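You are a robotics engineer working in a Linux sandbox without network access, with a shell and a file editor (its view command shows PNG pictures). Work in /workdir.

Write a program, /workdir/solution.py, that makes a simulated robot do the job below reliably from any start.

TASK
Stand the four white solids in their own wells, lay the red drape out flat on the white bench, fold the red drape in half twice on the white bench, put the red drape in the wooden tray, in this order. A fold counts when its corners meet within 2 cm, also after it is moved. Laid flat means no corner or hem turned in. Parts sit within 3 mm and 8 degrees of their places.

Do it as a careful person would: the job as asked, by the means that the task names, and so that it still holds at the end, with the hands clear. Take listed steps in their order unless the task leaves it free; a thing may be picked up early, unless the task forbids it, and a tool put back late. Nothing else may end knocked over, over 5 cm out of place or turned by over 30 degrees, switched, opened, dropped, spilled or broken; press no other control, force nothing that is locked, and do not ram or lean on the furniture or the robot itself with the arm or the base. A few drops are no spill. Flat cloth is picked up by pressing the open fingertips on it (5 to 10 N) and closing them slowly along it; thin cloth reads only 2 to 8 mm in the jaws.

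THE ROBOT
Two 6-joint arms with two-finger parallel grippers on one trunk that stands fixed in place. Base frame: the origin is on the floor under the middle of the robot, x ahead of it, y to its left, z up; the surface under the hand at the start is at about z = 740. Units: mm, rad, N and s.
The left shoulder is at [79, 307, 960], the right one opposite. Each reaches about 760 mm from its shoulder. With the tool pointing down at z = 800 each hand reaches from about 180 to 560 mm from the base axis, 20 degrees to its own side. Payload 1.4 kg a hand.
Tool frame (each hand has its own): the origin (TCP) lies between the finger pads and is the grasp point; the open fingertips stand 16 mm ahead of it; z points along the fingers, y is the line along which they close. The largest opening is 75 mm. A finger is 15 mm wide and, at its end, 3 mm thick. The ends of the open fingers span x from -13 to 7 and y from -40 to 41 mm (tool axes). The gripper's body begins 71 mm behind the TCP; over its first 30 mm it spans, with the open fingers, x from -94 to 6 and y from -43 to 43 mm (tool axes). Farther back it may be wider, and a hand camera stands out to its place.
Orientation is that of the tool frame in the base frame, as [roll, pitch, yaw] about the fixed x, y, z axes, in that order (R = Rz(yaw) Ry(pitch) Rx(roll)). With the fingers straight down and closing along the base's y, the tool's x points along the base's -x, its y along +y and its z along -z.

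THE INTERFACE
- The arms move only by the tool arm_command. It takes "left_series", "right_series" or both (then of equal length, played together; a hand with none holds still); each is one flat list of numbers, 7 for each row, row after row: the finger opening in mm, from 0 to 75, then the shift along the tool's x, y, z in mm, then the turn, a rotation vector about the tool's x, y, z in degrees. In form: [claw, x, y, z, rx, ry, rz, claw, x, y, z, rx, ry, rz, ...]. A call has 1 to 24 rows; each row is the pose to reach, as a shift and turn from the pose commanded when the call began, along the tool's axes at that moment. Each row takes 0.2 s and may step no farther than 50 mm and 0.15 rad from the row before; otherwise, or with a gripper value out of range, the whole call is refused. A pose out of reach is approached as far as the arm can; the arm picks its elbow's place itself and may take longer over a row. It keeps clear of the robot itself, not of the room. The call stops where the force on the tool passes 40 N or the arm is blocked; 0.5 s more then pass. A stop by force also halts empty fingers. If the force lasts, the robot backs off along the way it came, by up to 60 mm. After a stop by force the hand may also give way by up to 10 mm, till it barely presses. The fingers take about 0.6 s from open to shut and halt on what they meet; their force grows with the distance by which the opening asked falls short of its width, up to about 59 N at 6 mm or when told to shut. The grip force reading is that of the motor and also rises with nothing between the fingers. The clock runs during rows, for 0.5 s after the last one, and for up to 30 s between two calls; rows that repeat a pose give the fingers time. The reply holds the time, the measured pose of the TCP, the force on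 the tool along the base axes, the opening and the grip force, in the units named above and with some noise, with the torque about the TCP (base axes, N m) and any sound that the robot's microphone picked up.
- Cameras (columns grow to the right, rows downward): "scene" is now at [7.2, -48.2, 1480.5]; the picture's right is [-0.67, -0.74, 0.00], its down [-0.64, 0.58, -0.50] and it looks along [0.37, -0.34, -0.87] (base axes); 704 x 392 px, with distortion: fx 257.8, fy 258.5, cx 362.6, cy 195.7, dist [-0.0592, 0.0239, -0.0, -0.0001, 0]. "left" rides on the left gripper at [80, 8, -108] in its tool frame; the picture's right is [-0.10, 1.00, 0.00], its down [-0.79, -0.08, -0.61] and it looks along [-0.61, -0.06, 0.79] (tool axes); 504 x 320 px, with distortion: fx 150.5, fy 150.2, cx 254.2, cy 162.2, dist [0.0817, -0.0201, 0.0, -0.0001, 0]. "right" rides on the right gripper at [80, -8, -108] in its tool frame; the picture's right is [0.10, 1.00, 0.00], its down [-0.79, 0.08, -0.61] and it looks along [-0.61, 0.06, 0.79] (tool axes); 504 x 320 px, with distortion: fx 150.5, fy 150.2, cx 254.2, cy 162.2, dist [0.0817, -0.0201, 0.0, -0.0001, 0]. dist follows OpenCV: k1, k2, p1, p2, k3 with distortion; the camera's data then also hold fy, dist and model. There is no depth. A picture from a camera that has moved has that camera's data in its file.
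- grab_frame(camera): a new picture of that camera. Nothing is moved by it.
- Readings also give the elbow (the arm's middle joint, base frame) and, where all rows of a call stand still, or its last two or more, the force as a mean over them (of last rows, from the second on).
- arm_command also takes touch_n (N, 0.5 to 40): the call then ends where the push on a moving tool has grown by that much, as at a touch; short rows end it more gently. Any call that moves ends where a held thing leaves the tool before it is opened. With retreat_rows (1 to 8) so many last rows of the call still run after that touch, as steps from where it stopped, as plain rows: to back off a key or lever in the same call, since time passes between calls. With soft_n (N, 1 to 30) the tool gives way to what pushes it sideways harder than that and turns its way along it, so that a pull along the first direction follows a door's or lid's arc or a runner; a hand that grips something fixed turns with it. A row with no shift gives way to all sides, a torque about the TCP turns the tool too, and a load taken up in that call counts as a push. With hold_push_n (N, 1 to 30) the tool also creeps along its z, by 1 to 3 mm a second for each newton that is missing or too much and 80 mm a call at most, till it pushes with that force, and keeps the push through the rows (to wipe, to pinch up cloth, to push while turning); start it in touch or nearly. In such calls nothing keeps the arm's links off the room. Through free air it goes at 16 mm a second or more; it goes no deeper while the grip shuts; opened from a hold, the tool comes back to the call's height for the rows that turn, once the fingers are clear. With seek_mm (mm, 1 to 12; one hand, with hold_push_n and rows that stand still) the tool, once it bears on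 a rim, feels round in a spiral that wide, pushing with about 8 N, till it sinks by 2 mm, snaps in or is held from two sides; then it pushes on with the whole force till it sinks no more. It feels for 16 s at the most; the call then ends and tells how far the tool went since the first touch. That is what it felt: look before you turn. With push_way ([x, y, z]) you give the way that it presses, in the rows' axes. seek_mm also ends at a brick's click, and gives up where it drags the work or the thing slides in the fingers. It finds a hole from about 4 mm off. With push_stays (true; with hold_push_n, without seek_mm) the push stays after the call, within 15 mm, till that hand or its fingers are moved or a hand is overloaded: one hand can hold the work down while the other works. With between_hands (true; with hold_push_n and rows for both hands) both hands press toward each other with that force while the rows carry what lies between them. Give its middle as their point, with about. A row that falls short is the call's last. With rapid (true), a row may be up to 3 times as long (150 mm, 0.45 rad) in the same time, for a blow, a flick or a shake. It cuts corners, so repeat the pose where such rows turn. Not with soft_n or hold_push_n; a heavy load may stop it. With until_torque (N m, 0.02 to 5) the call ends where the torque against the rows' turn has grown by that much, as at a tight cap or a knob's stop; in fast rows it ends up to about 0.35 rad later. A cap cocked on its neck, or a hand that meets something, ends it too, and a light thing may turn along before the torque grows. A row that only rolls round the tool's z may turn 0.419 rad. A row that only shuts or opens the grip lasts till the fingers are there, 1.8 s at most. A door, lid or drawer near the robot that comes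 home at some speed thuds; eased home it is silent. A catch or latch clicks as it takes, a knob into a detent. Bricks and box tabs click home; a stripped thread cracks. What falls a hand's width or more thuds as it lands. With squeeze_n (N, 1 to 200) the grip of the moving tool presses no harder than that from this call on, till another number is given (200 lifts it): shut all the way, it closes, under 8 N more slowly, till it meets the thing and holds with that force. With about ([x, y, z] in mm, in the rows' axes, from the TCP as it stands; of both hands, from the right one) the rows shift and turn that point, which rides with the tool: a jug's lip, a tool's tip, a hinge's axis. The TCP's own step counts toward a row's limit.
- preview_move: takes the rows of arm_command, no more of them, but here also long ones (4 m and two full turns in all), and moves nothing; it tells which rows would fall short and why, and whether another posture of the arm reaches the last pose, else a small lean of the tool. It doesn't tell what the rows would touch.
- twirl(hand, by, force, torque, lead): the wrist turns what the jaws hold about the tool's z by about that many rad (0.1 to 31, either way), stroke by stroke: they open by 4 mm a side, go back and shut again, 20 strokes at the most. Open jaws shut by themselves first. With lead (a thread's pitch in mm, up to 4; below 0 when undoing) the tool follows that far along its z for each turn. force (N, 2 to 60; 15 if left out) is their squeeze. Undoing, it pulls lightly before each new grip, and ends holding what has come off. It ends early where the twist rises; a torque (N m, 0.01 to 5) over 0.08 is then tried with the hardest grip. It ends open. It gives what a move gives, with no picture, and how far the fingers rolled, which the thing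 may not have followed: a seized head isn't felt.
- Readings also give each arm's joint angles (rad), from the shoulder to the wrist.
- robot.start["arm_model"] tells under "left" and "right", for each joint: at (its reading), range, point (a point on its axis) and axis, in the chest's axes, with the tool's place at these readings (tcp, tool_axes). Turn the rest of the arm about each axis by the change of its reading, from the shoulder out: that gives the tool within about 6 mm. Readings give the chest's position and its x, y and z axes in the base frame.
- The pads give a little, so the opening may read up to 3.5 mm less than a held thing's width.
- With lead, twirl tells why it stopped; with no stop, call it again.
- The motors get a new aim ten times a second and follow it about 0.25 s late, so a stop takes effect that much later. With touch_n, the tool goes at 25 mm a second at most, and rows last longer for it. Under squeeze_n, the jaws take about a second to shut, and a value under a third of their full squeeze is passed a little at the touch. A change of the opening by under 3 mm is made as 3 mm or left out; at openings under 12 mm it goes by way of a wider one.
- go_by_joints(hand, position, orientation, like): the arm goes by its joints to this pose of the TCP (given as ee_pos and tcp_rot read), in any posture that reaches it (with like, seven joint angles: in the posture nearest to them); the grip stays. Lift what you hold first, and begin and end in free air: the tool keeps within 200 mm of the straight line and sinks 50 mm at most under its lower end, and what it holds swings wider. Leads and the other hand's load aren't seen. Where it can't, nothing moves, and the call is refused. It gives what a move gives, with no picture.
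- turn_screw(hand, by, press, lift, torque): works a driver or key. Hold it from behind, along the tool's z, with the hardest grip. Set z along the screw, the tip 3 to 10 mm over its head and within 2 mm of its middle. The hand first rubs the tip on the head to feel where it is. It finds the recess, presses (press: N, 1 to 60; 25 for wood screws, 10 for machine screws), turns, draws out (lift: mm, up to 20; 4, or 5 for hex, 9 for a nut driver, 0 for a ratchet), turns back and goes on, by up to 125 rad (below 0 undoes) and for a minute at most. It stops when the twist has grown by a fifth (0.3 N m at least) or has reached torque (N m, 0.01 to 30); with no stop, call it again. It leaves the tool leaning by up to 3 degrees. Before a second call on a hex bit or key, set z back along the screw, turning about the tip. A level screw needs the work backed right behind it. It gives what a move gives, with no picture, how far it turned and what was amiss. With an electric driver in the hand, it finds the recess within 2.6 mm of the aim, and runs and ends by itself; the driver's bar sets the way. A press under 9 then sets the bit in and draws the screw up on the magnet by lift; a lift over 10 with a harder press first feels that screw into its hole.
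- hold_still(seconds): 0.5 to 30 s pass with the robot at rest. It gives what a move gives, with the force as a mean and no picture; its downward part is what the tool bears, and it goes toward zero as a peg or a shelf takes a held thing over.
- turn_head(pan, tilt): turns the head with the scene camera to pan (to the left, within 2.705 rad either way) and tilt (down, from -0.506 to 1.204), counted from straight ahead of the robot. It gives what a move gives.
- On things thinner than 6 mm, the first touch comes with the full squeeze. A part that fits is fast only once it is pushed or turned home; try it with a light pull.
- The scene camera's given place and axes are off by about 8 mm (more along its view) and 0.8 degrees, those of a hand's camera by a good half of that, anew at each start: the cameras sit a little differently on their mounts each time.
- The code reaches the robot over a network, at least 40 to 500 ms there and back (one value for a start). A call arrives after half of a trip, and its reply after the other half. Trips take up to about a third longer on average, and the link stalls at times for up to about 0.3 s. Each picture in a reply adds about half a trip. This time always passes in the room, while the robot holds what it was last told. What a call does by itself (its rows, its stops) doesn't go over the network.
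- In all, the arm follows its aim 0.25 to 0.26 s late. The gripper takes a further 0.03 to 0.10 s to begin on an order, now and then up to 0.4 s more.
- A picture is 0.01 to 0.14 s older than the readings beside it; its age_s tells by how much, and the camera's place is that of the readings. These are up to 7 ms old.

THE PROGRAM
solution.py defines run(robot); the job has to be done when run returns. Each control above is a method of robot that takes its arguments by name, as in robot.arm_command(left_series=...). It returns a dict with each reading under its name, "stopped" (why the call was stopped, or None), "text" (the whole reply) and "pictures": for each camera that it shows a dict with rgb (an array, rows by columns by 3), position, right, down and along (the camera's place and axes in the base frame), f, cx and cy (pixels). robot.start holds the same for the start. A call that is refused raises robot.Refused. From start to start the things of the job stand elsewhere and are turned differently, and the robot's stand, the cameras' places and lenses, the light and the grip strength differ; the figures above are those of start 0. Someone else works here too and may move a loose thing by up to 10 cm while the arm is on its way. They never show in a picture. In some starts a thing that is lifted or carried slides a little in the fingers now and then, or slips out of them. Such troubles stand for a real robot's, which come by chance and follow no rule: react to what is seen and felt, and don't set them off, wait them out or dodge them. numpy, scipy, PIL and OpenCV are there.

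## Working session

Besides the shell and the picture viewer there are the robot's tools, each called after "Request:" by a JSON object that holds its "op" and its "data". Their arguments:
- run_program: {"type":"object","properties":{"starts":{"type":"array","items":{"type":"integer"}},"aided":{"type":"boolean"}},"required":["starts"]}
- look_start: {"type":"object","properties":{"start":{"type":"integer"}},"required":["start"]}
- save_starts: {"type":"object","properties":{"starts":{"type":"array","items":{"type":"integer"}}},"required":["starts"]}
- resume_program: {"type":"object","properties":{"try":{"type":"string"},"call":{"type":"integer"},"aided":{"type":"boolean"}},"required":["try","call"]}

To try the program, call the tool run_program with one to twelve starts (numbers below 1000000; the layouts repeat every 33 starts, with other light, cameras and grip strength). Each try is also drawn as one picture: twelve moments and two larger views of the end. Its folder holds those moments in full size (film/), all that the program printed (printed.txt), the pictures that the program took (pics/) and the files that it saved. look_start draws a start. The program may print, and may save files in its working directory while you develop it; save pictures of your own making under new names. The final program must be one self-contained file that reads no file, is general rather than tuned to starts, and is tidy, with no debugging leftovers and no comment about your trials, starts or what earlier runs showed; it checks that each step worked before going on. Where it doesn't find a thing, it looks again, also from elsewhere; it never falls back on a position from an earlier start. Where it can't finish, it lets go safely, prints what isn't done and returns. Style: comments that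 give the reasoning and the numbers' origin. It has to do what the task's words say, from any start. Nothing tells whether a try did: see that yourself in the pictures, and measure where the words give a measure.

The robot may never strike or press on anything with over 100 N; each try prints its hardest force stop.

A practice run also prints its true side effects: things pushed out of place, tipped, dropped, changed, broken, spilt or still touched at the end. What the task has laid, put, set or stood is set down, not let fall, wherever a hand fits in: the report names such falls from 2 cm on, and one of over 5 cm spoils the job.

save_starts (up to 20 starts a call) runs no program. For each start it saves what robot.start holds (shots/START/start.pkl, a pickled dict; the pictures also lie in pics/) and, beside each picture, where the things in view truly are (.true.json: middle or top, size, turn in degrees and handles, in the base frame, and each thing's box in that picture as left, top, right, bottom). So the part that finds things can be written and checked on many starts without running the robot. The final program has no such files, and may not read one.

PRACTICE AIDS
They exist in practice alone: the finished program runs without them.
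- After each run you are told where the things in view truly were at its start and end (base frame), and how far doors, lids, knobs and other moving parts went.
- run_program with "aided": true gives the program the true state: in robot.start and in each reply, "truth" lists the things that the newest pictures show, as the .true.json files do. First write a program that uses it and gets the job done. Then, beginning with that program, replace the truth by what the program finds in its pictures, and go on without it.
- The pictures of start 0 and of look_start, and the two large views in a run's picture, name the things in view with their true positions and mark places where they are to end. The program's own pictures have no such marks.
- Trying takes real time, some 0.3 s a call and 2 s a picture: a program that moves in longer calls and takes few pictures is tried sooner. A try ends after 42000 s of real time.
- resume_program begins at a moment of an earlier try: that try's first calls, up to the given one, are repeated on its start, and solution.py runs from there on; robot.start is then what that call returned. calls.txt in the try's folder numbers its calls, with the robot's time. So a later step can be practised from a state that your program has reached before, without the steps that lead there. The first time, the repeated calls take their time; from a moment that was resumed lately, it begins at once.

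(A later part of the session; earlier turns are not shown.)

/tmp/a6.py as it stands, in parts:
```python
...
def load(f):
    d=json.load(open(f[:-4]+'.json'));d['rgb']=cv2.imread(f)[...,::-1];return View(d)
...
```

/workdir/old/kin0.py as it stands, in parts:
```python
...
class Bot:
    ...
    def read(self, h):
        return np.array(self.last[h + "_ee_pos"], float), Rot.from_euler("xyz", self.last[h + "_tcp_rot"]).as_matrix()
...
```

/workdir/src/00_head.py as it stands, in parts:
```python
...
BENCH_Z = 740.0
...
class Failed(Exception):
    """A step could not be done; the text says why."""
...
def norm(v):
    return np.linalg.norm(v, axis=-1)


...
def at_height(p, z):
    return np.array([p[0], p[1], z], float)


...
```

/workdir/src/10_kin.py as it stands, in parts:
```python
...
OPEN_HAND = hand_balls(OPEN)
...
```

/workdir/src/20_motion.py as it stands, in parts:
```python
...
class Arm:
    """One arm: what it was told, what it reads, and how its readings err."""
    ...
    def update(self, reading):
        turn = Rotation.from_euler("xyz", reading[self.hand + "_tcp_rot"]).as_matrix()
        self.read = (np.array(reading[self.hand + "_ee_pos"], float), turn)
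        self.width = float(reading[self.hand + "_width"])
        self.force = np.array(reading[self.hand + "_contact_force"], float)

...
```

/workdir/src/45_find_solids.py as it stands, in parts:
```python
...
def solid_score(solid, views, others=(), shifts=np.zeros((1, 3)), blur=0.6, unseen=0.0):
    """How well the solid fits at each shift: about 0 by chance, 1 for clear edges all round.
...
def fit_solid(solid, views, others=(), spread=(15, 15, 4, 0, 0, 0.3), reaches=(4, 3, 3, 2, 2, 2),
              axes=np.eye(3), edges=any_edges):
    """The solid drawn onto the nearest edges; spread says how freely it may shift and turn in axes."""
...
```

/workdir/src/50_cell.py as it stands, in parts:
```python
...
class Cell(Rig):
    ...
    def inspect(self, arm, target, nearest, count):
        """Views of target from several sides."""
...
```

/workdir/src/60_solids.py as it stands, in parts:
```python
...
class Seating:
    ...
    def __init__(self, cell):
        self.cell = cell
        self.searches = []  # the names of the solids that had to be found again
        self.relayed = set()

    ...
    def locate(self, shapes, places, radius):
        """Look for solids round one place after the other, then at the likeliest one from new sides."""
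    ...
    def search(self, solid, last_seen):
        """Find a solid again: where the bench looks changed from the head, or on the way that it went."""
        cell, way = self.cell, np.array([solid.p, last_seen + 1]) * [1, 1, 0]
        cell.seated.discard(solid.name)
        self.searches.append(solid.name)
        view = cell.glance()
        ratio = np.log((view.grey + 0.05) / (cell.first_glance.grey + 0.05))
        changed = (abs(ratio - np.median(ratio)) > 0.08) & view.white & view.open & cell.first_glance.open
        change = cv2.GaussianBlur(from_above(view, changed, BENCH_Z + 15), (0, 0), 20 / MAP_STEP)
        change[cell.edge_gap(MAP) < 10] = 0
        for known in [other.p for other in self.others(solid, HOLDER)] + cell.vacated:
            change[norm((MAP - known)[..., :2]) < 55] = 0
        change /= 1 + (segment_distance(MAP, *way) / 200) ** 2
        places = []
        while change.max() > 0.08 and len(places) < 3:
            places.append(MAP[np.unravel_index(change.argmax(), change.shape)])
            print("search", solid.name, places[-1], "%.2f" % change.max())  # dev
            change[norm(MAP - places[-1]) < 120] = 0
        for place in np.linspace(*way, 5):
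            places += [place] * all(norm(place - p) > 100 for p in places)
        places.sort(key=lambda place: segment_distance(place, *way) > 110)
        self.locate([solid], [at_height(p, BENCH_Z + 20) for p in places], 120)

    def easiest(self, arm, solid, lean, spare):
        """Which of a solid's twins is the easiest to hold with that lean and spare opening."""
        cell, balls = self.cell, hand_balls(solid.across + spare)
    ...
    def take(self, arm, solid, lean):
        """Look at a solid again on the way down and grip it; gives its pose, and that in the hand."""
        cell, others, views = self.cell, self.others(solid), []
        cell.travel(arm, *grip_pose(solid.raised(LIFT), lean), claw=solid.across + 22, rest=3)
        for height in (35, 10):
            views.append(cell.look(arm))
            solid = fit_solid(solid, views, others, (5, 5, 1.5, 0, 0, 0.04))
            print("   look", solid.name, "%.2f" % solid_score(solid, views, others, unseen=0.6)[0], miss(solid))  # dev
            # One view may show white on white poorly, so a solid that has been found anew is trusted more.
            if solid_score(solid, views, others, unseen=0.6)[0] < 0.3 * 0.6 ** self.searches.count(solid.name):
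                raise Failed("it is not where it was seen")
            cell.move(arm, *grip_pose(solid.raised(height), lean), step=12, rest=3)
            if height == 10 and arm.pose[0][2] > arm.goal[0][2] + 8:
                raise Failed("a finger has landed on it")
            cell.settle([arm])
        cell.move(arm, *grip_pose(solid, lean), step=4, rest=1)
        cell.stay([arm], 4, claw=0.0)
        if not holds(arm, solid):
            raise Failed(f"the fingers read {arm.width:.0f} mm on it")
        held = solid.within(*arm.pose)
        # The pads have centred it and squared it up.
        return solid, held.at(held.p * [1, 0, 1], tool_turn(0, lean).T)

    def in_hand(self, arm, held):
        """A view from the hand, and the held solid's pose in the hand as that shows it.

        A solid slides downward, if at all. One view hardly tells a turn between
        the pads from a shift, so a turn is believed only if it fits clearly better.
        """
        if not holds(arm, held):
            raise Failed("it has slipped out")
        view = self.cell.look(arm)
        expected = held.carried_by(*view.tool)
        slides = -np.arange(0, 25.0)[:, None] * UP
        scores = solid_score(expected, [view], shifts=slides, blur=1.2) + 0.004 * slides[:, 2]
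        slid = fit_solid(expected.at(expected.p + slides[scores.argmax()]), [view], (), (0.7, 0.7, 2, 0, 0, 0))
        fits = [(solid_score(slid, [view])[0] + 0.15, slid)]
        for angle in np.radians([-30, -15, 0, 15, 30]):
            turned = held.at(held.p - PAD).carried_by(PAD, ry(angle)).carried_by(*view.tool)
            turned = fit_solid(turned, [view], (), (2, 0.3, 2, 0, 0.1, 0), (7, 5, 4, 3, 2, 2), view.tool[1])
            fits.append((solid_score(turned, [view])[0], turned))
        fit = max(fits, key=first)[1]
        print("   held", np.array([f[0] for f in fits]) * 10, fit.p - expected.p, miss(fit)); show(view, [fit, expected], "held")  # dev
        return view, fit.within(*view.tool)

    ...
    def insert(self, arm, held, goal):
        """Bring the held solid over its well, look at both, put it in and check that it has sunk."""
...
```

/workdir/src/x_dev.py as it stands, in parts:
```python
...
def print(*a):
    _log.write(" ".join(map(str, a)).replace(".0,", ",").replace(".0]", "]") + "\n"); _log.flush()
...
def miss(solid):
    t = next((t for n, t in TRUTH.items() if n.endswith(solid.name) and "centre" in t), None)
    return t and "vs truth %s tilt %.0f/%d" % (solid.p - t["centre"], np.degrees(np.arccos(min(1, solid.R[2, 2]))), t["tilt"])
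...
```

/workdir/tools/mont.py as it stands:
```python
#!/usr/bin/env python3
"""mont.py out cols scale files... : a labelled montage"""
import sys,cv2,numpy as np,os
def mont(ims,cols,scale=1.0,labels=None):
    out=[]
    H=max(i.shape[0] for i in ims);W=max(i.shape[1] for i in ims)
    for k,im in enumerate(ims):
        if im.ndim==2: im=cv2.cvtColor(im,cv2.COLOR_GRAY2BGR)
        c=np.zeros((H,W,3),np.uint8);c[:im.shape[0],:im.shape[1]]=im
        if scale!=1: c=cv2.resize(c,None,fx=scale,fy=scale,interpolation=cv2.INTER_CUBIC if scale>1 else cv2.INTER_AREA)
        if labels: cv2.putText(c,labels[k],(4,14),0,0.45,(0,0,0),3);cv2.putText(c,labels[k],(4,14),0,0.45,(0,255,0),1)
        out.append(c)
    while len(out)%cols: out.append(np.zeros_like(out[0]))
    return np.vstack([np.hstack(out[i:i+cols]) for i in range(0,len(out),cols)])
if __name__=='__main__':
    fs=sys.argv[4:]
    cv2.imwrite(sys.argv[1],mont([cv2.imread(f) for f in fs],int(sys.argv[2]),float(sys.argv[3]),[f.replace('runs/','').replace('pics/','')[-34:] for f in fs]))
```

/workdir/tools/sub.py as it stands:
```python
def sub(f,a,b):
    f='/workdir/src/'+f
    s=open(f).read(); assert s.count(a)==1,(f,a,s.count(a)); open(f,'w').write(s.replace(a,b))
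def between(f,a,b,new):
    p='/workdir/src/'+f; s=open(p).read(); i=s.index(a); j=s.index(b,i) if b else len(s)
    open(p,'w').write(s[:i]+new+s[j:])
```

```bash
cd /workdir && grep -n "hand_balls" -A28 src/35_body.py | sed -n 1,75p; ls runs/067_start102/pics | sed -n 1,200p | grep png | tr '\n' ' ' | cut -c1-1200; grep -n "blocked" runs/067_start102/texts.txt | head -2 | cut -c1-900; sed -n 50,62p runs/067_start102/calls.txt | cut -c1-150
```

```text
000_left.png 000_right.png 000_scene.png 004_scene.png 008_right.png 010_right.png 013_right.png 015_right.png 017_right.png 023_left.png 025_left.png 028_left.png 030_left.png 033_left.png 037_left.png 039_left.png 042_left.png 044_left.png 048_scene.png 050_left.png 053_left.png 055_left.png 058_left.png 060_left.png 063_left.png 069_left.png 083_scene.png 085_left.png 088_left.png 090_left.png 093_left.png 095_left.png 098_left.png 103_left.png 121_scene.png 123_left.png 125_left.png 128_left.png 130_left.png 132_left.png 135_left.png 140_left.png 148_left.png 156_left.png 161_left.png 168_left.png 170_left.png 183_left.png 187_left.png 197_left.png 199_left.png 211_left.png 217_scene.png 219_left.png 221_left.png 223_left.png 225_left.png 227_left.png 231_left.png 235_left.png 245_left.png 247_left.png 259_left.png 264_left.png 270_left.png 272_left.png 283_left.png 285_left.png 287_left.png 290_left.png 293_scene.png 295_right.png 306_right.png 309_scene.png 313_left.png 314_right.png 341_scene.png 346_scene.png 347_scene.png 351_left.png 352_right.png 366_scene.png 371_scene.png 372_scene.png 376_left.png 377_right.png 392_scene.png 397_scene.png 398_scene.png 402_left.png 40
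59:59 arm_command {'stopped': 'stopped in row 2 (left hand): the arm was blocked (hand on something outside); the commanded pose is now the measured one', 'text': "t: 111.3\nleft_ee_pos: [225.1, 371.9, 801.4]\nleft_tcp_rot: [-3.061, -0.375, -2.916]\nleft_contact_force: [-0.5, -0.4, 2.6]\nleft_wrist_torque: [0.09, -0.67, -0.05]\nleft_width: 66.1\nleft_gripper_force: 0.5\nleft_joint angles: [-0.391, 0.475, 0.0, 2.169, 0.881, 1.552, -0.154]\nleft_elbow: [189.9, 354.1, 1195.1]\nright_ee_pos: [-40.8, -487.8, 980.2]\nright_tcp_rot: [3.141, -0.01, 1.078]\nright_contact_force: [1.2, -0.5, 0.6]\nright_wrist_torque: [0.03, 0.01, 0.02]\nright_width: 75.0\nright_gripper_force: 0.2\nright_joint angles: [-2.063, -0.047, 0.0, 1.874, 1.325, 1.571, 0.0]\nright_elbow: [57.0, -306.8, 1224.1]\nleft joints allow a turn about the tool's z of: [1.92, -2.269]\nchest position: [-0.1, 0.1, 960.0]\nchest axes: [[1
61:61 arm_command {'stopped': 'stopped in row 1 (left hand): the arm was blocked (hand on something outside); the commanded pose is now the measured one', 'text': "t: 113.3\nleft_ee_pos: [226.0, 371.2, 800.3]\nleft_tcp_rot: [-3.054, -0.37, -2.917]\nleft_contact_force: [0.6, -0.5, 3.7]\nleft_wrist_torque: [0.09, -0.65, -0.04]\nleft_width: 66.1\nleft_gripper_force: 0.5\nleft_joint angles: [-0.391, 0.475, 0.0, 2.171, 0.874, 1.545, -0.155]\nleft_elbow: [189.9, 354.1, 1195.1]\nright_ee_pos: [-40.9, -487.8, 980.2]\nright_tcp_rot: [3.141, -0.01, 1.078]\nright_contact_force: [0.6, 0.3, -0.7]\nright_wrist_torque: [0.04, 0.01, -0.01]\nright_width: 75.0\nright_gripper_force: 0.1\nright_joint angles: [-2.065, -0.047, 0.0, 1.874, 1.325, 1.571, 0.0]\nright_elbow: [57.0, -305.9, 1224.0]\nleft joints allow a turn about the tool's z of: [1.92, -2.269]\nchest position: [-0.1, 0.1, 960.0]\nchest axes: [[1.
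50 100.4 s grab_frame
51 102.8 s arm_command
52 103.8 s arm_command
53 104.7 s arm_command
54 105.7 s arm_command
55 105.8 s grab_frame
56 107.6 s arm_command
57 108.7 s arm_command
58 109.8 s arm_command
59 111.3 s arm_command
60 112.0 s go_by_joints
61 113.3 s arm_command
62 114.1 s go_by_joints
```

```bash
cd /workdir && sed -n '1,/SEATED/p' runs/067_start106/log.txt | grep -v "   look\|   held" | cut -c1-160 | head -64; grep -n "def hand_balls" -A32 src/10_kin.py
```

```text
  ! left hand out of reach, approached as far as the arm can: row 16 (row 16: the arm would meet the robot's body; short by 32.0 mm and 0.087 rad) [75]
The commanded pose is taken from the reading: it found no way there; nothing moved
Looking from where the left arm stopped: left hand out of reach, approached as far as the arm can: row 16 (row 16: the arm would meet the robot's body; short by
   refind holder 0.88 vs truth [ 4.7 -1.1  2.1] tilt 0/0
   refind tray 0.78 vs truth [-1.2  0.3  2.3] tilt 0/0
locate [510. 126.] 0.76 [ 3.7 -1.5 -1.4] tilt 0/0 0.55 [ 1.8 -0.5 -0.3] tilt 0/0 0.60 [ 3.7 -0.5 -2.2] tilt 0/0 0.53 [ 3.  -1.5 -0.9] tilt 0/0
cube insert ['0.54'] ('right', 55) call 56
   refind holder 0.82 vs truth [ 6.8 -0.4  3.1] tilt 0/0
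   refind holder 0.64 vs truth [ 7.1 -1.4  2.3] tilt 0/0
   down [ 0.1  0.1 -0.1] [ 5.7 -0.1 -1.7]
six-sided prism insert ['0.89'] ('right', 50) call 84
   refind holder 0.74 vs truth [6.  4.2 4. ] tilt 0/0
Putting the six-sided prism back: its well is out of reach now.
   refind holder 0.86 vs truth [ 4.9 -1.2  2.1] tilt 0/0
   refind tray 0.78 vs truth [-1.1  0.5  2.2] tilt 0/0
six-sided prism insert ['0.89'] ('right', 50) call 109
Looking for the six-sided prism again: it is not where it was seen.
   refind holder 0.86 vs truth [ 4.8 -1.1  2.1] tilt 0/0
   refind tray 0.78 vs truth [-1.1  0.5  2.2] tilt 0/0
search six-sided prism [573.  93.   0.] 0.51
search six-sided prism [ 681. -174.    0.] 0.13
locate [573.  93.] 0.54 [ 4.3 -1.2 -1. ] tilt 0/0
six-sided prism set_down ['0.22', '0.78'] ('left', 30) call 129
six-sided prism insert ['0.78'] ('left', 55) call 146
Looking for the six-sided prism again: it is not where it was seen.
   refind holder 0.86 vs truth [ 4.8 -1.2  2.1] tilt 0/0
   refind tray 0.78 vs truth [-1.3  0.7  2.2] tilt 0/0
search six-sided prism [312.  33.   0.] 0.77
search six-sided prism [534.  27.   0.] 0.13
search six-sided prism [ 681. -174.    0.] 0.08
locate [312.  33.] 0.65 [ 3.2  0.9 -0.8] tilt 0/0
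six-sided prism insert ['0.79'] ('right', 45) call 168
   refind holder 0.73 vs truth [5.7 1.5 3.3] tilt 0/0
   refind holder 0.71 vs truth [6.3 0.6 3.9] tilt 0/0
   down [-3.9 -0.6 -0.6] [-11.7  -4.7   2.8]
cylinder insert ['0.96'] ('right', 30) call 195
   refind holder 0.71 vs truth [4.3 3.6 2.8] tilt 0/0
   refind holder 0.74 vs truth [3.7 2.6 2.9] tilt 0/0
   down [ 2.4 -0.5 -0.2] [-8.3 -2.9  0.7]
ball insert ['0.36'] ('right', 0) call 220
Looking for the ball again: it is not where it was seen.
   refind holder 0.85 vs truth [ 4.9 -1.1  2. ] tilt 0/0
   refind tray 0.79 vs truth [-1.2  0.4  2.2] tilt 0/0
search ball [456.  18.   0.] 0.22
search ball [687. -63.   0.] 0.21
search ball [ 675. -186.    0.] 0.09
locate [533.  169.5] 0.46 [ 7.6 -4.2 -4.2] tilt 0/0
ball insert ['0.34'] ('right', 0) call 239
Looking for the ball again: it is not where it was seen.
   refind holder 0.85 vs truth [ 4.8 -1.1  2. ] tilt 0/0
   refind tray 0.78 vs truth [-1.2  0.5  2.2] tilt 0/0
search ball [456.  21.   0.] 0.22
search ball [687. -63.   0.] 0.22
search ball [ 675. -186.    0.] 0.10
locate [537.6 166.8] 0.61 [ 5.7 -1.  -0.8] tilt 0/0
ball insert ['0.28'] ('right', 0) call 260
Looking for the ball again: it is not where it was seen.
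   refind holder 0.85 vs truth [ 4.7 -1.1  2.1] tilt 0/0
   refind tray 0.79 vs truth [-1.2  0.5  2.2] tilt 0/0
search ball [456.  18.   0.] 0.22
search ball [687. -63.   0.] 0.21
search ball [ 675. -186.    0.] 0.09
locate [535.7 170. ] 0.55 [ 5.7 -0.2 -1. ] tilt 0/0
ball insert ['0.26'] ('right', 0) call 281
71:def hand_balls(claw):
72-    """Balls (x, y, z, radius in the tool frame) that cover fingers, body and camera."""
73-    # Cuts through a finger: z, the x of its sloping edge, half its thickness.
74-    cuts = [(15, -8, 1), (2, -17, 2), (-12, -26, 3), (-26, -36, 5), (-40, -45, 8), (-58, -58, 11)]
75-    balls = [(x, s * (claw / 2 + r), z, r) for z, edge, r in cuts
76-             for x in np.linspace(edge + r, 6 - r / 2, 3) for s in (-1, 1)]
77-    balls += [(x, y, -94, 26) for x in (-74, -20) for y in (-22, 22)]
78-    return np.array(balls + [(42, 0, -130, 22), (88, 0, -118, 26), (-44, 0, -150, 38)], float)
79-
80-
81-OPEN = 75.0
82-OPEN_HAND = hand_balls(OPEN)
83-BEHIND_FINGERS = OPEN_HAND[:, 2] < -70
84-# The same for upper arm, forearm, wrist and hand, sized by where preview_move lets the arms meet.
85-LINK_BALLS = [np.array([(0, 0, 60, 50), (0, 0, 130, 45), (0, 0, 200, 55), (0, 0, 264, 65)]),
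86-              np.array([(-55, 0, 60, 50), (-60, 0, 120, 40), (-60, 0, 180, 42), (-60, 0, 245, 50)]),
87-              np.array([(-60, 0, 30, 40), (-70, 0, 80, 40), (0, 0, 75, 42)]), OPEN_HAND]
88-LINK_RADII = np.vstack(LINK_BALLS)[:, 3]
89-
90-
91-def segment_distance(points, a, b):
92-    parts = np.clip((points - a) @ (b - a) / ((b - a) @ (b - a)), 0, 1)
93-    return norm(points - a - parts[..., None] * (b - a))
94-
95-
96-def box_distance(points, half):
97-    beyond = abs(points) - half
98-    return norm(np.maximum(beyond, 0)) + np.minimum(beyond.max(-1), 0)
99-
100-
101-def body_gap(hand, q):
102-    """Clearance of a hand from the plate that carries the arms, its own arm and the parked one."""
103-    points, _, p, R = chain(hand, q)
```

```bash
cd /workdir && cat tools/lib.py | head -30; python3 - <<'E'
exec(open('/workdir/tools/lib.py').read())
import pickle,glob
d=pickle.load(open(sorted(glob.glob('runs/067_start102/keep*'))[0],'rb'))
st=pickle.load(open('shots/0/start.pkl','rb'))
a=Arm('left',st); a.__dict__.update(d['arms'][0]); a.drag*=0
a.read=(np.array([225.1, 371.9, 801.4]),Rotation.from_euler('xyz',[-3.061, -0.375, -2.916]).as_matrix())
p,R=a.pose; np.set_printoptions(precision=2,suppress=True); print(p,R)
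for c in [(-94,-43,-71),(-94,0,-71),(-94,43,-71),(-74,-22,-94),(-74,22,-94),(88,0,-118),(0,33,16),(0,-33,16)]: print(c,p+R@np.array(c))
E
python3 tools/mont.py v/a.png 2 1.2 runs/067_start102/pics/069_left.png runs/067_start102/pics/103_left.png; sed -n '1,/SEATED/p' runs/067_start106/log.txt | grep "look ball\|look six\|held" | cut -c1-160 | head -24
```

```text
"""Loads the src modules for offline work."""
import glob,pickle,sys,json,time
sys.path.insert(0,'/workdir/tools')
from mont import mont
for _f in sorted(glob.glob('/workdir/src/[0-9]*.py')): exec(compile(open(_f).read(),_f,'exec'))
np.set_printoptions(precision=2,suppress=True,linewidth=170)
def bgr(v,scale=1):
    im=(np.clip(v.colour[...,::-1]*215,0,255)).astype(np.uint8)
    return cv2.resize(im,None,fx=scale,fy=scale,interpolation=cv2.INTER_CUBIC) if scale!=1 else im.copy()
def dots(im,uv,scale=1,col=(0,255,0),r=1):
    for u in np.asarray(uv).reshape(-1,2):
        if abs(u).max()<5000: cv2.circle(im,tuple(int(round(16*((x+.5)*scale-.5))) for x in u),int(16*r),col,-1,cv2.LINE_AA,4)
    return im
def load_survey(f):
    st,out=pickle.load(open(f,'rb'))
    arms={h:Arm(h,st) for h in SIDE};cams={h:Camera(h,st,arms.get(h)) for h in ('scene','left','right')}
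    V=[];T={t['name']:t for t in st['truth']}
    for o in out:
        if o['cam'] in arms: arms[o['cam']].drag=o['drag'];arms[o['cam']].width=75
        V.append(View(cams[o['cam']],o['pic']));T.update(o['truth'])
    return V,T,arms,cams

SHAPES={s.name:s for s in (CUBE,HEXAGON,CYLINDER,BALL,HOLDER,TRAY,BOARD)}
def show(*a,**k): pass
def miss(*a): return ''
def load_dbg(f):
    d=pickle.load(open(f,'rb')); v=View.__new__(View); v.__dict__.update(d['view']); v.colour=v.colour.astype(np.float32); v.grey=v.colour.mean(2); v.bench=v.open&v.white&(v.grey>0.38)
    return v,[SHAPES[n].at(p,R) for n,p,R in d['things'] if n in SHAPES],d['points'],d['truth']
[220.33 375.78 800.2 ] [[-0.91 -0.24 -0.34]
 [-0.21  0.97 -0.12]
 [ 0.35 -0.04 -0.93]]
(-94, -43, -71) [340.11 362.44 834.84]
(-94, 0, -71) [329.76 404.15 833.33]
(-94, 43, -71) [319.4  445.85 831.82]
(-74, -22, -94) [324.56 381.23 862.68]
(-74, 22, -94) [313.96 423.91 861.13]
(88, 0, -118) [179.77 370.83 941.62]
(0, 33, 16) [207.02 405.91 784.09]
(0, -33, 16) [222.91 341.9  786.4 ]
   held [5.1 3.4 1.3 6.9 5.8 1.6] [2.  1.5 2.3] vs truth [ 4.5 -0.2  0.3] tilt 6/2
   held [ 7.7  1.2  0.2  6.4  6.  -2.4] [0.3 0.  0.1] vs truth [ 6.  -0.4 -0. ] tilt 1/3
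   look six-sided prism 0.38 vs truth [ 0.9 -2.4 -0.4] tilt 0/0
   look six-sided prism 0.34 vs truth [ 1.1 -2.1 -1.2] tilt 0/0
   held [4.4 4.2 5.6 2.9 1.4 1. ] [6.  4.2 2.2] vs truth [4.1 3.4 2.4] tilt 14/2
   held [3.4 3.  3.6 2.7 1.  0.5] [6.7 2.  2.1] vs truth [ 7.3 -1.4  1. ] tilt 15/2
   look six-sided prism 0.01 vs truth [21.1 11.7 -1.3] tilt 0/0
   look six-sided prism 0.64 vs truth [ 5.5  0.1 -1.5] tilt 0/0
   look six-sided prism 0.72 vs truth [ 6.3  0.1 -2.7] tilt 0/0
   held [9.6 1.8 6.5 8.2 7.  4.9] [-0.  -0.2 -0. ] vs truth [ 0.7 -6.5 -4.4] tilt 1/1
   look six-sided prism 0.30 vs truth [ -4.1 -31.3   0.1] tilt 0/0
   look six-sided prism 0.13 vs truth [ -4.4 -29.9   1.2] tilt 0/0
   look six-sided prism 0.76 vs truth [ 2.7  2.  -0.8] tilt 0/0
   look six-sided prism 0.65 vs truth [ 2.6  3.2 -1.6] tilt 0/0
   held [9.1 1.1 6.5 7.7 7.6 0.9] [0.5 0.2 1. ] vs truth [5.9 1.7 1.6] tilt 1/2
   held [ 8.9  1.2  6.8  7.4  7.1 -1. ] [ 0.1 -0.  -0.1] vs truth [7.4 2.1 2.1] tilt 1/2
   held [ 6.6  0.5  6.   7.3 -2.5 -2.9] [ 2.1  0.9 -0.5] vs truth [4.2 3.8 0.6] tilt 1/2
   held [ 9.5 -0.1  3.8  8.  -2.5 -3.6] [ 0.1 -0.  -0.2] vs truth [ 5.8  4.4 -0.2] tilt 1/2
   look ball -0.09 vs truth [ 2.7 -1.7 -1. ] tilt 48/0
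   look ball -0.11 vs truth [ 7.7 -4.4 -4.5] tilt 48/0
   look ball -0.01 vs truth [ 5.9 -1.1 -0.9] tilt 48/0
   look ball 0.02 vs truth [ 6.7  0.1 -0.7] tilt 48/0
   look ball -0.10 vs truth [ 1.3  0.1 -4.4] tilt 48/0
   look ball -0.02 vs truth [ 4.6 -1.1 -2.3] tilt 48/0
```

```bash
cd /workdir && cp -r src old/src_ctx11 && cat src/00_head.py | sed -n 1,79p && cat tools/cells.py && python3 - <<'E'
import sys; sys.path.insert(0,'/workdir/tools')
from sub import *
import inspect; print(inspect.getsource(between))
sub('src/10_kin.py','''    cuts = [(15, -8, 1), (2, -17, 2), (-12, -26, 3), (-26, -36, 5), (-40, -45, 8), (-58, -58, 11)]''',
'''    cuts = [(15, -8, 1), (2, -20, 2), (-12, -35, 3), (-26, -52, 5), (-40, -68, 8), (-58, -86, 11)]''')
f='src/60_solids.py'
sub(f,'''        self.searches = []  # the names of the solids that had to be found again
''','''        self.faint = set()  # the names of the solids that a hand's camera has missed although they were there
''')
sub(f,'''        self.searches.append(solid.name)
''','')
sub(f,'''        self.locate([solid], [at_height(p, BENCH_Z + 20) for p in places], 120)
''','''        self.locate([solid], [at_height(p, BENCH_Z + 20) for p in places], 120)
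        if norm(cell.solids[solid.name].p - solid.p) < 10:
            self.faint.add(solid.name)
''')
sub(f,'''            solid = fit_solid(solid, views, others, (5, 5, 1.5, 0, 0, 0.04))
            print("   look", solid.name, "%.2f" % solid_score(solid, views, others, unseen=0.6)[0], miss(solid))  # dev
            # One view may show white on white poorly, so a solid that has been found anew is trusted more.
            if solid_score(solid, views, others, unseen=0.6)[0] < 0.3 * 0.6 ** self.searches.count(solid.name):
                raise Failed("it is not where it was seen")
''','''            fit = fit_solid(solid, views, others, (5, 5, 1.5, 0, 0, 0.04))
            print("   look", solid.name, "%.2f" % solid_score(fit, views, others, unseen=0.6)[0], miss(fit))  # dev
            if solid_score(fit, views, others, unseen=0.6)[0] > 0.3:
                solid = fit
            elif solid.name not in self.faint:
                raise Failed("it is not where it was seen")
''')
sub(f,'''fits = [(solid_score(slid, [view])[0] + 0.15, slid)]''','''fits = [(max(solid_score(slid, [view])[0] + 0.15, 0.62), slid)]''')
E
grep -n "OPEN_HAND\|hand_balls" src/*.py | cut -c1-140
```

```text
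"""Seat four solids in their wells, then spread, fold and stow a drape."""
import copy
import itertools
import re

import cv2
import numpy as np
from scipy.optimize import least_squares
from scipy.spatial.distance import cdist
from scipy.spatial.transform import Rotation
from scipy.stats import siegelslopes

BENCH_Z = 740.0
UP = np.array([0.0, 0.0, 1.0])


class Failed(Exception):
    """A step could not be done; the text says why."""


class Stopped(Failed):
    """A move ended before its last row."""


class Moved(Failed):
    """A thing is not where it was seen, or was not gripped; nothing is spoilt yet."""


def rx(a):
    c, s = np.cos(a), np.sin(a)
    return np.array([[1, 0, 0], [0, c, -s], [0, s, c]])


def ry(a):
    c, s = np.cos(a), np.sin(a)
    return np.array([[c, 0, s], [0, 1, 0], [-s, 0, c]])


def rz(a):
    c, s = np.cos(a), np.sin(a)
    return np.array([[c, -s, 0], [s, c, 0], [0, 0, 1]])


def turn_matrix(vector):
    return cv2.Rodrigues(np.asarray(vector, float))[0]


def turn_vector(matrix):
    return cv2.Rodrigues(np.asarray(matrix, float))[0].ravel()


def norm(v):
    return np.linalg.norm(v, axis=-1)


def unit(v):
    v = np.asarray(v, float)
    return v / np.maximum(norm(v), 1e-9)[..., None]


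def heading(v):
    return np.arctan2(v[1], v[0])


def level(angle):
    """The level unit vector with that heading."""
    return np.array([np.cos(angle), np.sin(angle), 0.0])


def wrap(angle, period=2 * np.pi):
    return (angle + period / 2) % period - period / 2


def at_height(p, z):
    return np.array([p[0], p[1], z], float)


def first(items):
    return items[0]
"""cell_of(layout): a Cell with the true furnishing and the solids seated; draw(cells): plan pictures"""
exec(open('/workdir/tools/lib.py').read())
KNOWN=pickle.load(open('/workdir/tools/known.pkl','rb'))
KNOWN[4]['parts board']=dict(centre=[559,122,747],yaw=45)
for s,y in ((8,240),(13,140),(14,140),(15,140),(28,240)): KNOWN[s]['white bench']=dict(top=[496,y,740],yaw=90)
class R0: pass
class _S: calls=0
SPY=[_S]
def cell_of(s):
    r=R0(); r.start=pickle.load(open(f'/workdir/shots/{s}/start.pkl','rb')); c=Cell(r); T=KNOWN[s]
    f=lambda sh,n: sh.at(at_height(T[n]['centre'],sh.p[2]),rz(np.radians(T[n]['yaw'])))
    c.holder,c.tray,c.board=f(HOLDER,'wooden holder'),f(TRAY,'wooden tray'),f(BOARD,'parts board')
    b=T['white bench']; c.bench=BENCH.at(b['top'],rz(np.radians(b['yaw']-90)))
    for sh in SOLIDS: c.solids[sh.name]=seated_pose(sh,c.holder); c.seated.add(sh.name)
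    return c
def plan_picture(c,extra=(),lines=(),k=0.3):
    im=np.full((int(1150*k),int(1700*k),3),255,np.uint8)
    px=lambda P: np.int32(np.c_[(850-np.reshape(P,(-1,3))[:,1])*k,(1000-np.reshape(P,(-1,3))[:,0])*k])
    box=lambda t,col,w=1: cv2.polylines(im,[px(t.place(t.corners[:t.sides]))],True,col,w,cv2.LINE_AA)
    cv2.fillPoly(im,[px([[-80,-410,0],[150,-410,0],[150,410,0],[-80,410,0]])],(220,220,220))
    for t,col in ((c.bench,(0,0,0)),(c.holder,(0,140,220)),(c.tray,(0,140,220)),(c.board,(220,100,0))): box(t,col)
    for t,col in extra: box(t,col)
    for P in lines: cv2.polylines(im,[px(P)],False,(200,0,200),1,cv2.LINE_AA)
    return im
def between(f,a,b,new):
    p='/workdir/src/'+f; s=open(p).read(); i=s.index(a); j=s.index(b,i) if b else len(s)
    open(p,'w').write(s[:i]+new+s[j:])

src/10_kin.py:71:def hand_balls(claw):
src/10_kin.py:82:OPEN_HAND = hand_balls(OPEN)
src/10_kin.py:83:BEHIND_FINGERS = OPEN_HAND[:, 2] < -70
src/10_kin.py:87:              np.array([(-60, 0, 30, 40), (-70, 0, 80, 40), (0, 0, 75, 42)]), OPEN_HAND]
src/10_kin.py:104:    balls = np.vstack([OPEN_HAND, [(-79, 42, -64, 22), (-79, -42, -64, 22)]])  # with the fingers' roots
src/20_motion.py:80:        centres, radii = p + OPEN_HAND[:, :3] @ R.T, OPEN_HAND[:, 3]
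src/20_motion.py:104:            lowest = (place[2] + OPEN_HAND[:, :3] @ turn[2] - OPEN_HAND[:, 3]).min()
src/50_cell.py:132:            centres, radii = p + OPEN_HAND[:, :3] @ R.T, OPEN_HAND[:, 3]
src/50_cell.py:235:            balls = hand_balls(handle.opening)
src/60_solids.py:101:        cell, balls = self.cell, hand_balls(solid.across + spare)
src/60_solids.py:240:            if cell.ease(arm, *held.carrier(goal.raised(15)), hand_balls(held.across), self.others(held)) < 0:
src/60_solids.py:270:        obstacles, balls = cell.obstacles(but=held), hand_balls(held.across)
src/75_hands.py:95:            balls = OPEN_HAND[BEHIND_FINGERS]
src/75_hands.py:133:        grips, obstacles, balls = [], self.obstacles(), hand_balls(pinches[0].span)Traceback (most recent call last):
  File "<stdin>", line 4, in <module>
  File "/workdir/tools/sub.py", line 3, in sub
    s=open(f).read(); assert s.count(a)==1,(f,a,s.count(a)); open(f,'w').write(s.replace(a,b))
      ~~~~^^^
FileNotFoundError: [Errno 2] No such file or directory: '/workdir/src/src/10_kin.py'
```

```bash
cd /workdir && sed -n 101,124p src/10_kin.py && python3 - <<'E'
import sys; sys.path.insert(0,'/workdir/tools')
from sub import *
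f='10_kin.py'
sub(f,'''    balls += [(x, y, -94, 26) for x in (-74, -20) for y in (-22, 22)]
''','''    balls += [(-79, s * (claw / 2 + 4.5), -64, 22) for s in (-1, 1)]
    balls += [(x, y, -94, 26) for x in (-74, -20) for y in (-22, 22)]
''')
sub(f,'that cover fingers, body and camera','that cover the fingers, their roots, body and camera')
sub(f,'OPEN_HAND[:, 2] < -70','OPEN_HAND[:, 2] < -60')
sub(f,'''    balls = np.vstack([OPEN_HAND, [(-79, 42, -64, 22), (-79, -42, -64, 22)]])  # with the fingers' roots
''','''    balls = OPEN_HAND
''')
f='60_solids.py'
sub(f,'''        self.searches = []  # the names of the solids that had to be found again
''','''        self.faint = set()  # the names of the solids that a hand's camera has missed although they were there
''')
sub(f,'''        self.searches.append(solid.name)
''','')
sub(f,'''        self.locate([solid], [at_height(p, BENCH_Z + 20) for p in places], 120)
''','''        self.locate([solid], [at_height(p, BENCH_Z + 20) for p in places], 120)
        if norm(cell.solids[solid.name].p - solid.p) < 10:
            self.faint.add(solid.name)
''')
sub(f,'''            solid = fit_solid(solid, views, others, (5, 5, 1.5, 0, 0, 0.04))
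            print("   look", solid.name, "%.2f" % solid_score(solid, views, others, unseen=0.6)[0], miss(solid))  # dev
            # One view may show white on white poorly, so a solid that has been found anew is trusted more.
            if solid_score(solid, views, others, unseen=0.6)[0] < 0.3 * 0.6 ** self.searches.count(solid.name):
                raise Failed("it is not where it was seen")
''','''            fit = fit_solid(solid, views, others, (5, 5, 1.5, 0, 0, 0.04))
            print("   look", solid.name, "%.2f" % solid_score(fit, views, others, unseen=0.6)[0], miss(fit))  # dev
            if solid_score(fit, views, others, unseen=0.6)[0] > 0.3:
                solid = fit
            elif solid.name not in self.faint:
                raise Failed("it is not where it was seen")
''')
sub(f,'''fits = [(solid_score(slid, [view])[0] + 0.15, slid)]''','''fits = [(max(solid_score(slid, [view])[0] + 0.15, 0.62), slid)]''')
E
```

```text
def body_gap(hand, q):
    """Clearance of a hand from the plate that carries the arms, its own arm and the parked one."""
    points, _, p, R = chain(hand, q)
    balls = np.vstack([OPEN_HAND, [(-79, 42, -64, 22), (-79, -42, -64, 22)]])  # with the fingers' roots
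    centres = np.vstack([p + balls[:, :3] @ R.T, points[3:5]])
    radii = np.append(balls[:, 3], [40, 40])
    gaps = [box_distance(centres - PLATE_CENTRE, PLATE_HALF), box_distance(centres - BEAM_CENTRE, BEAM_HALF),
            segment_distance(centres, points[1], points[2]) - 45]
    own, other = SHOULDER[hand], SHOULDER[hand] * [1, -1, 1]
    gaps += [segment_distance(centres, own - 70 * UP, own) - 50,
             segment_distance(centres, other - 70 * UP, other + UPPER_ARM * UP) - 115]
    return (np.min(gaps, 0) - radii).min()


def arm_balls(hand, q):
    """The centres of the balls that cover an arm from its shoulder to its fingers."""
    points, _, p, R = chain(hand, q)
    frames = [(point, rz(SIDE[hand] * q[0]) @ ry(pitch)) for point, pitch in zip(points[1:4], np.cumsum(q[1:4]))]
    return np.vstack([p + balls[:, :3] @ R.T for (p, R), balls in zip(frames + [(p, R)], LINK_BALLS)])


def arms_gap(left, right):
    """Clearance between the arms at these joint angles."""
    return (cdist(arm_balls("left", left), arm_balls("right", right)) - LINK_RADII[:, None] - LINK_RADII).min()
```

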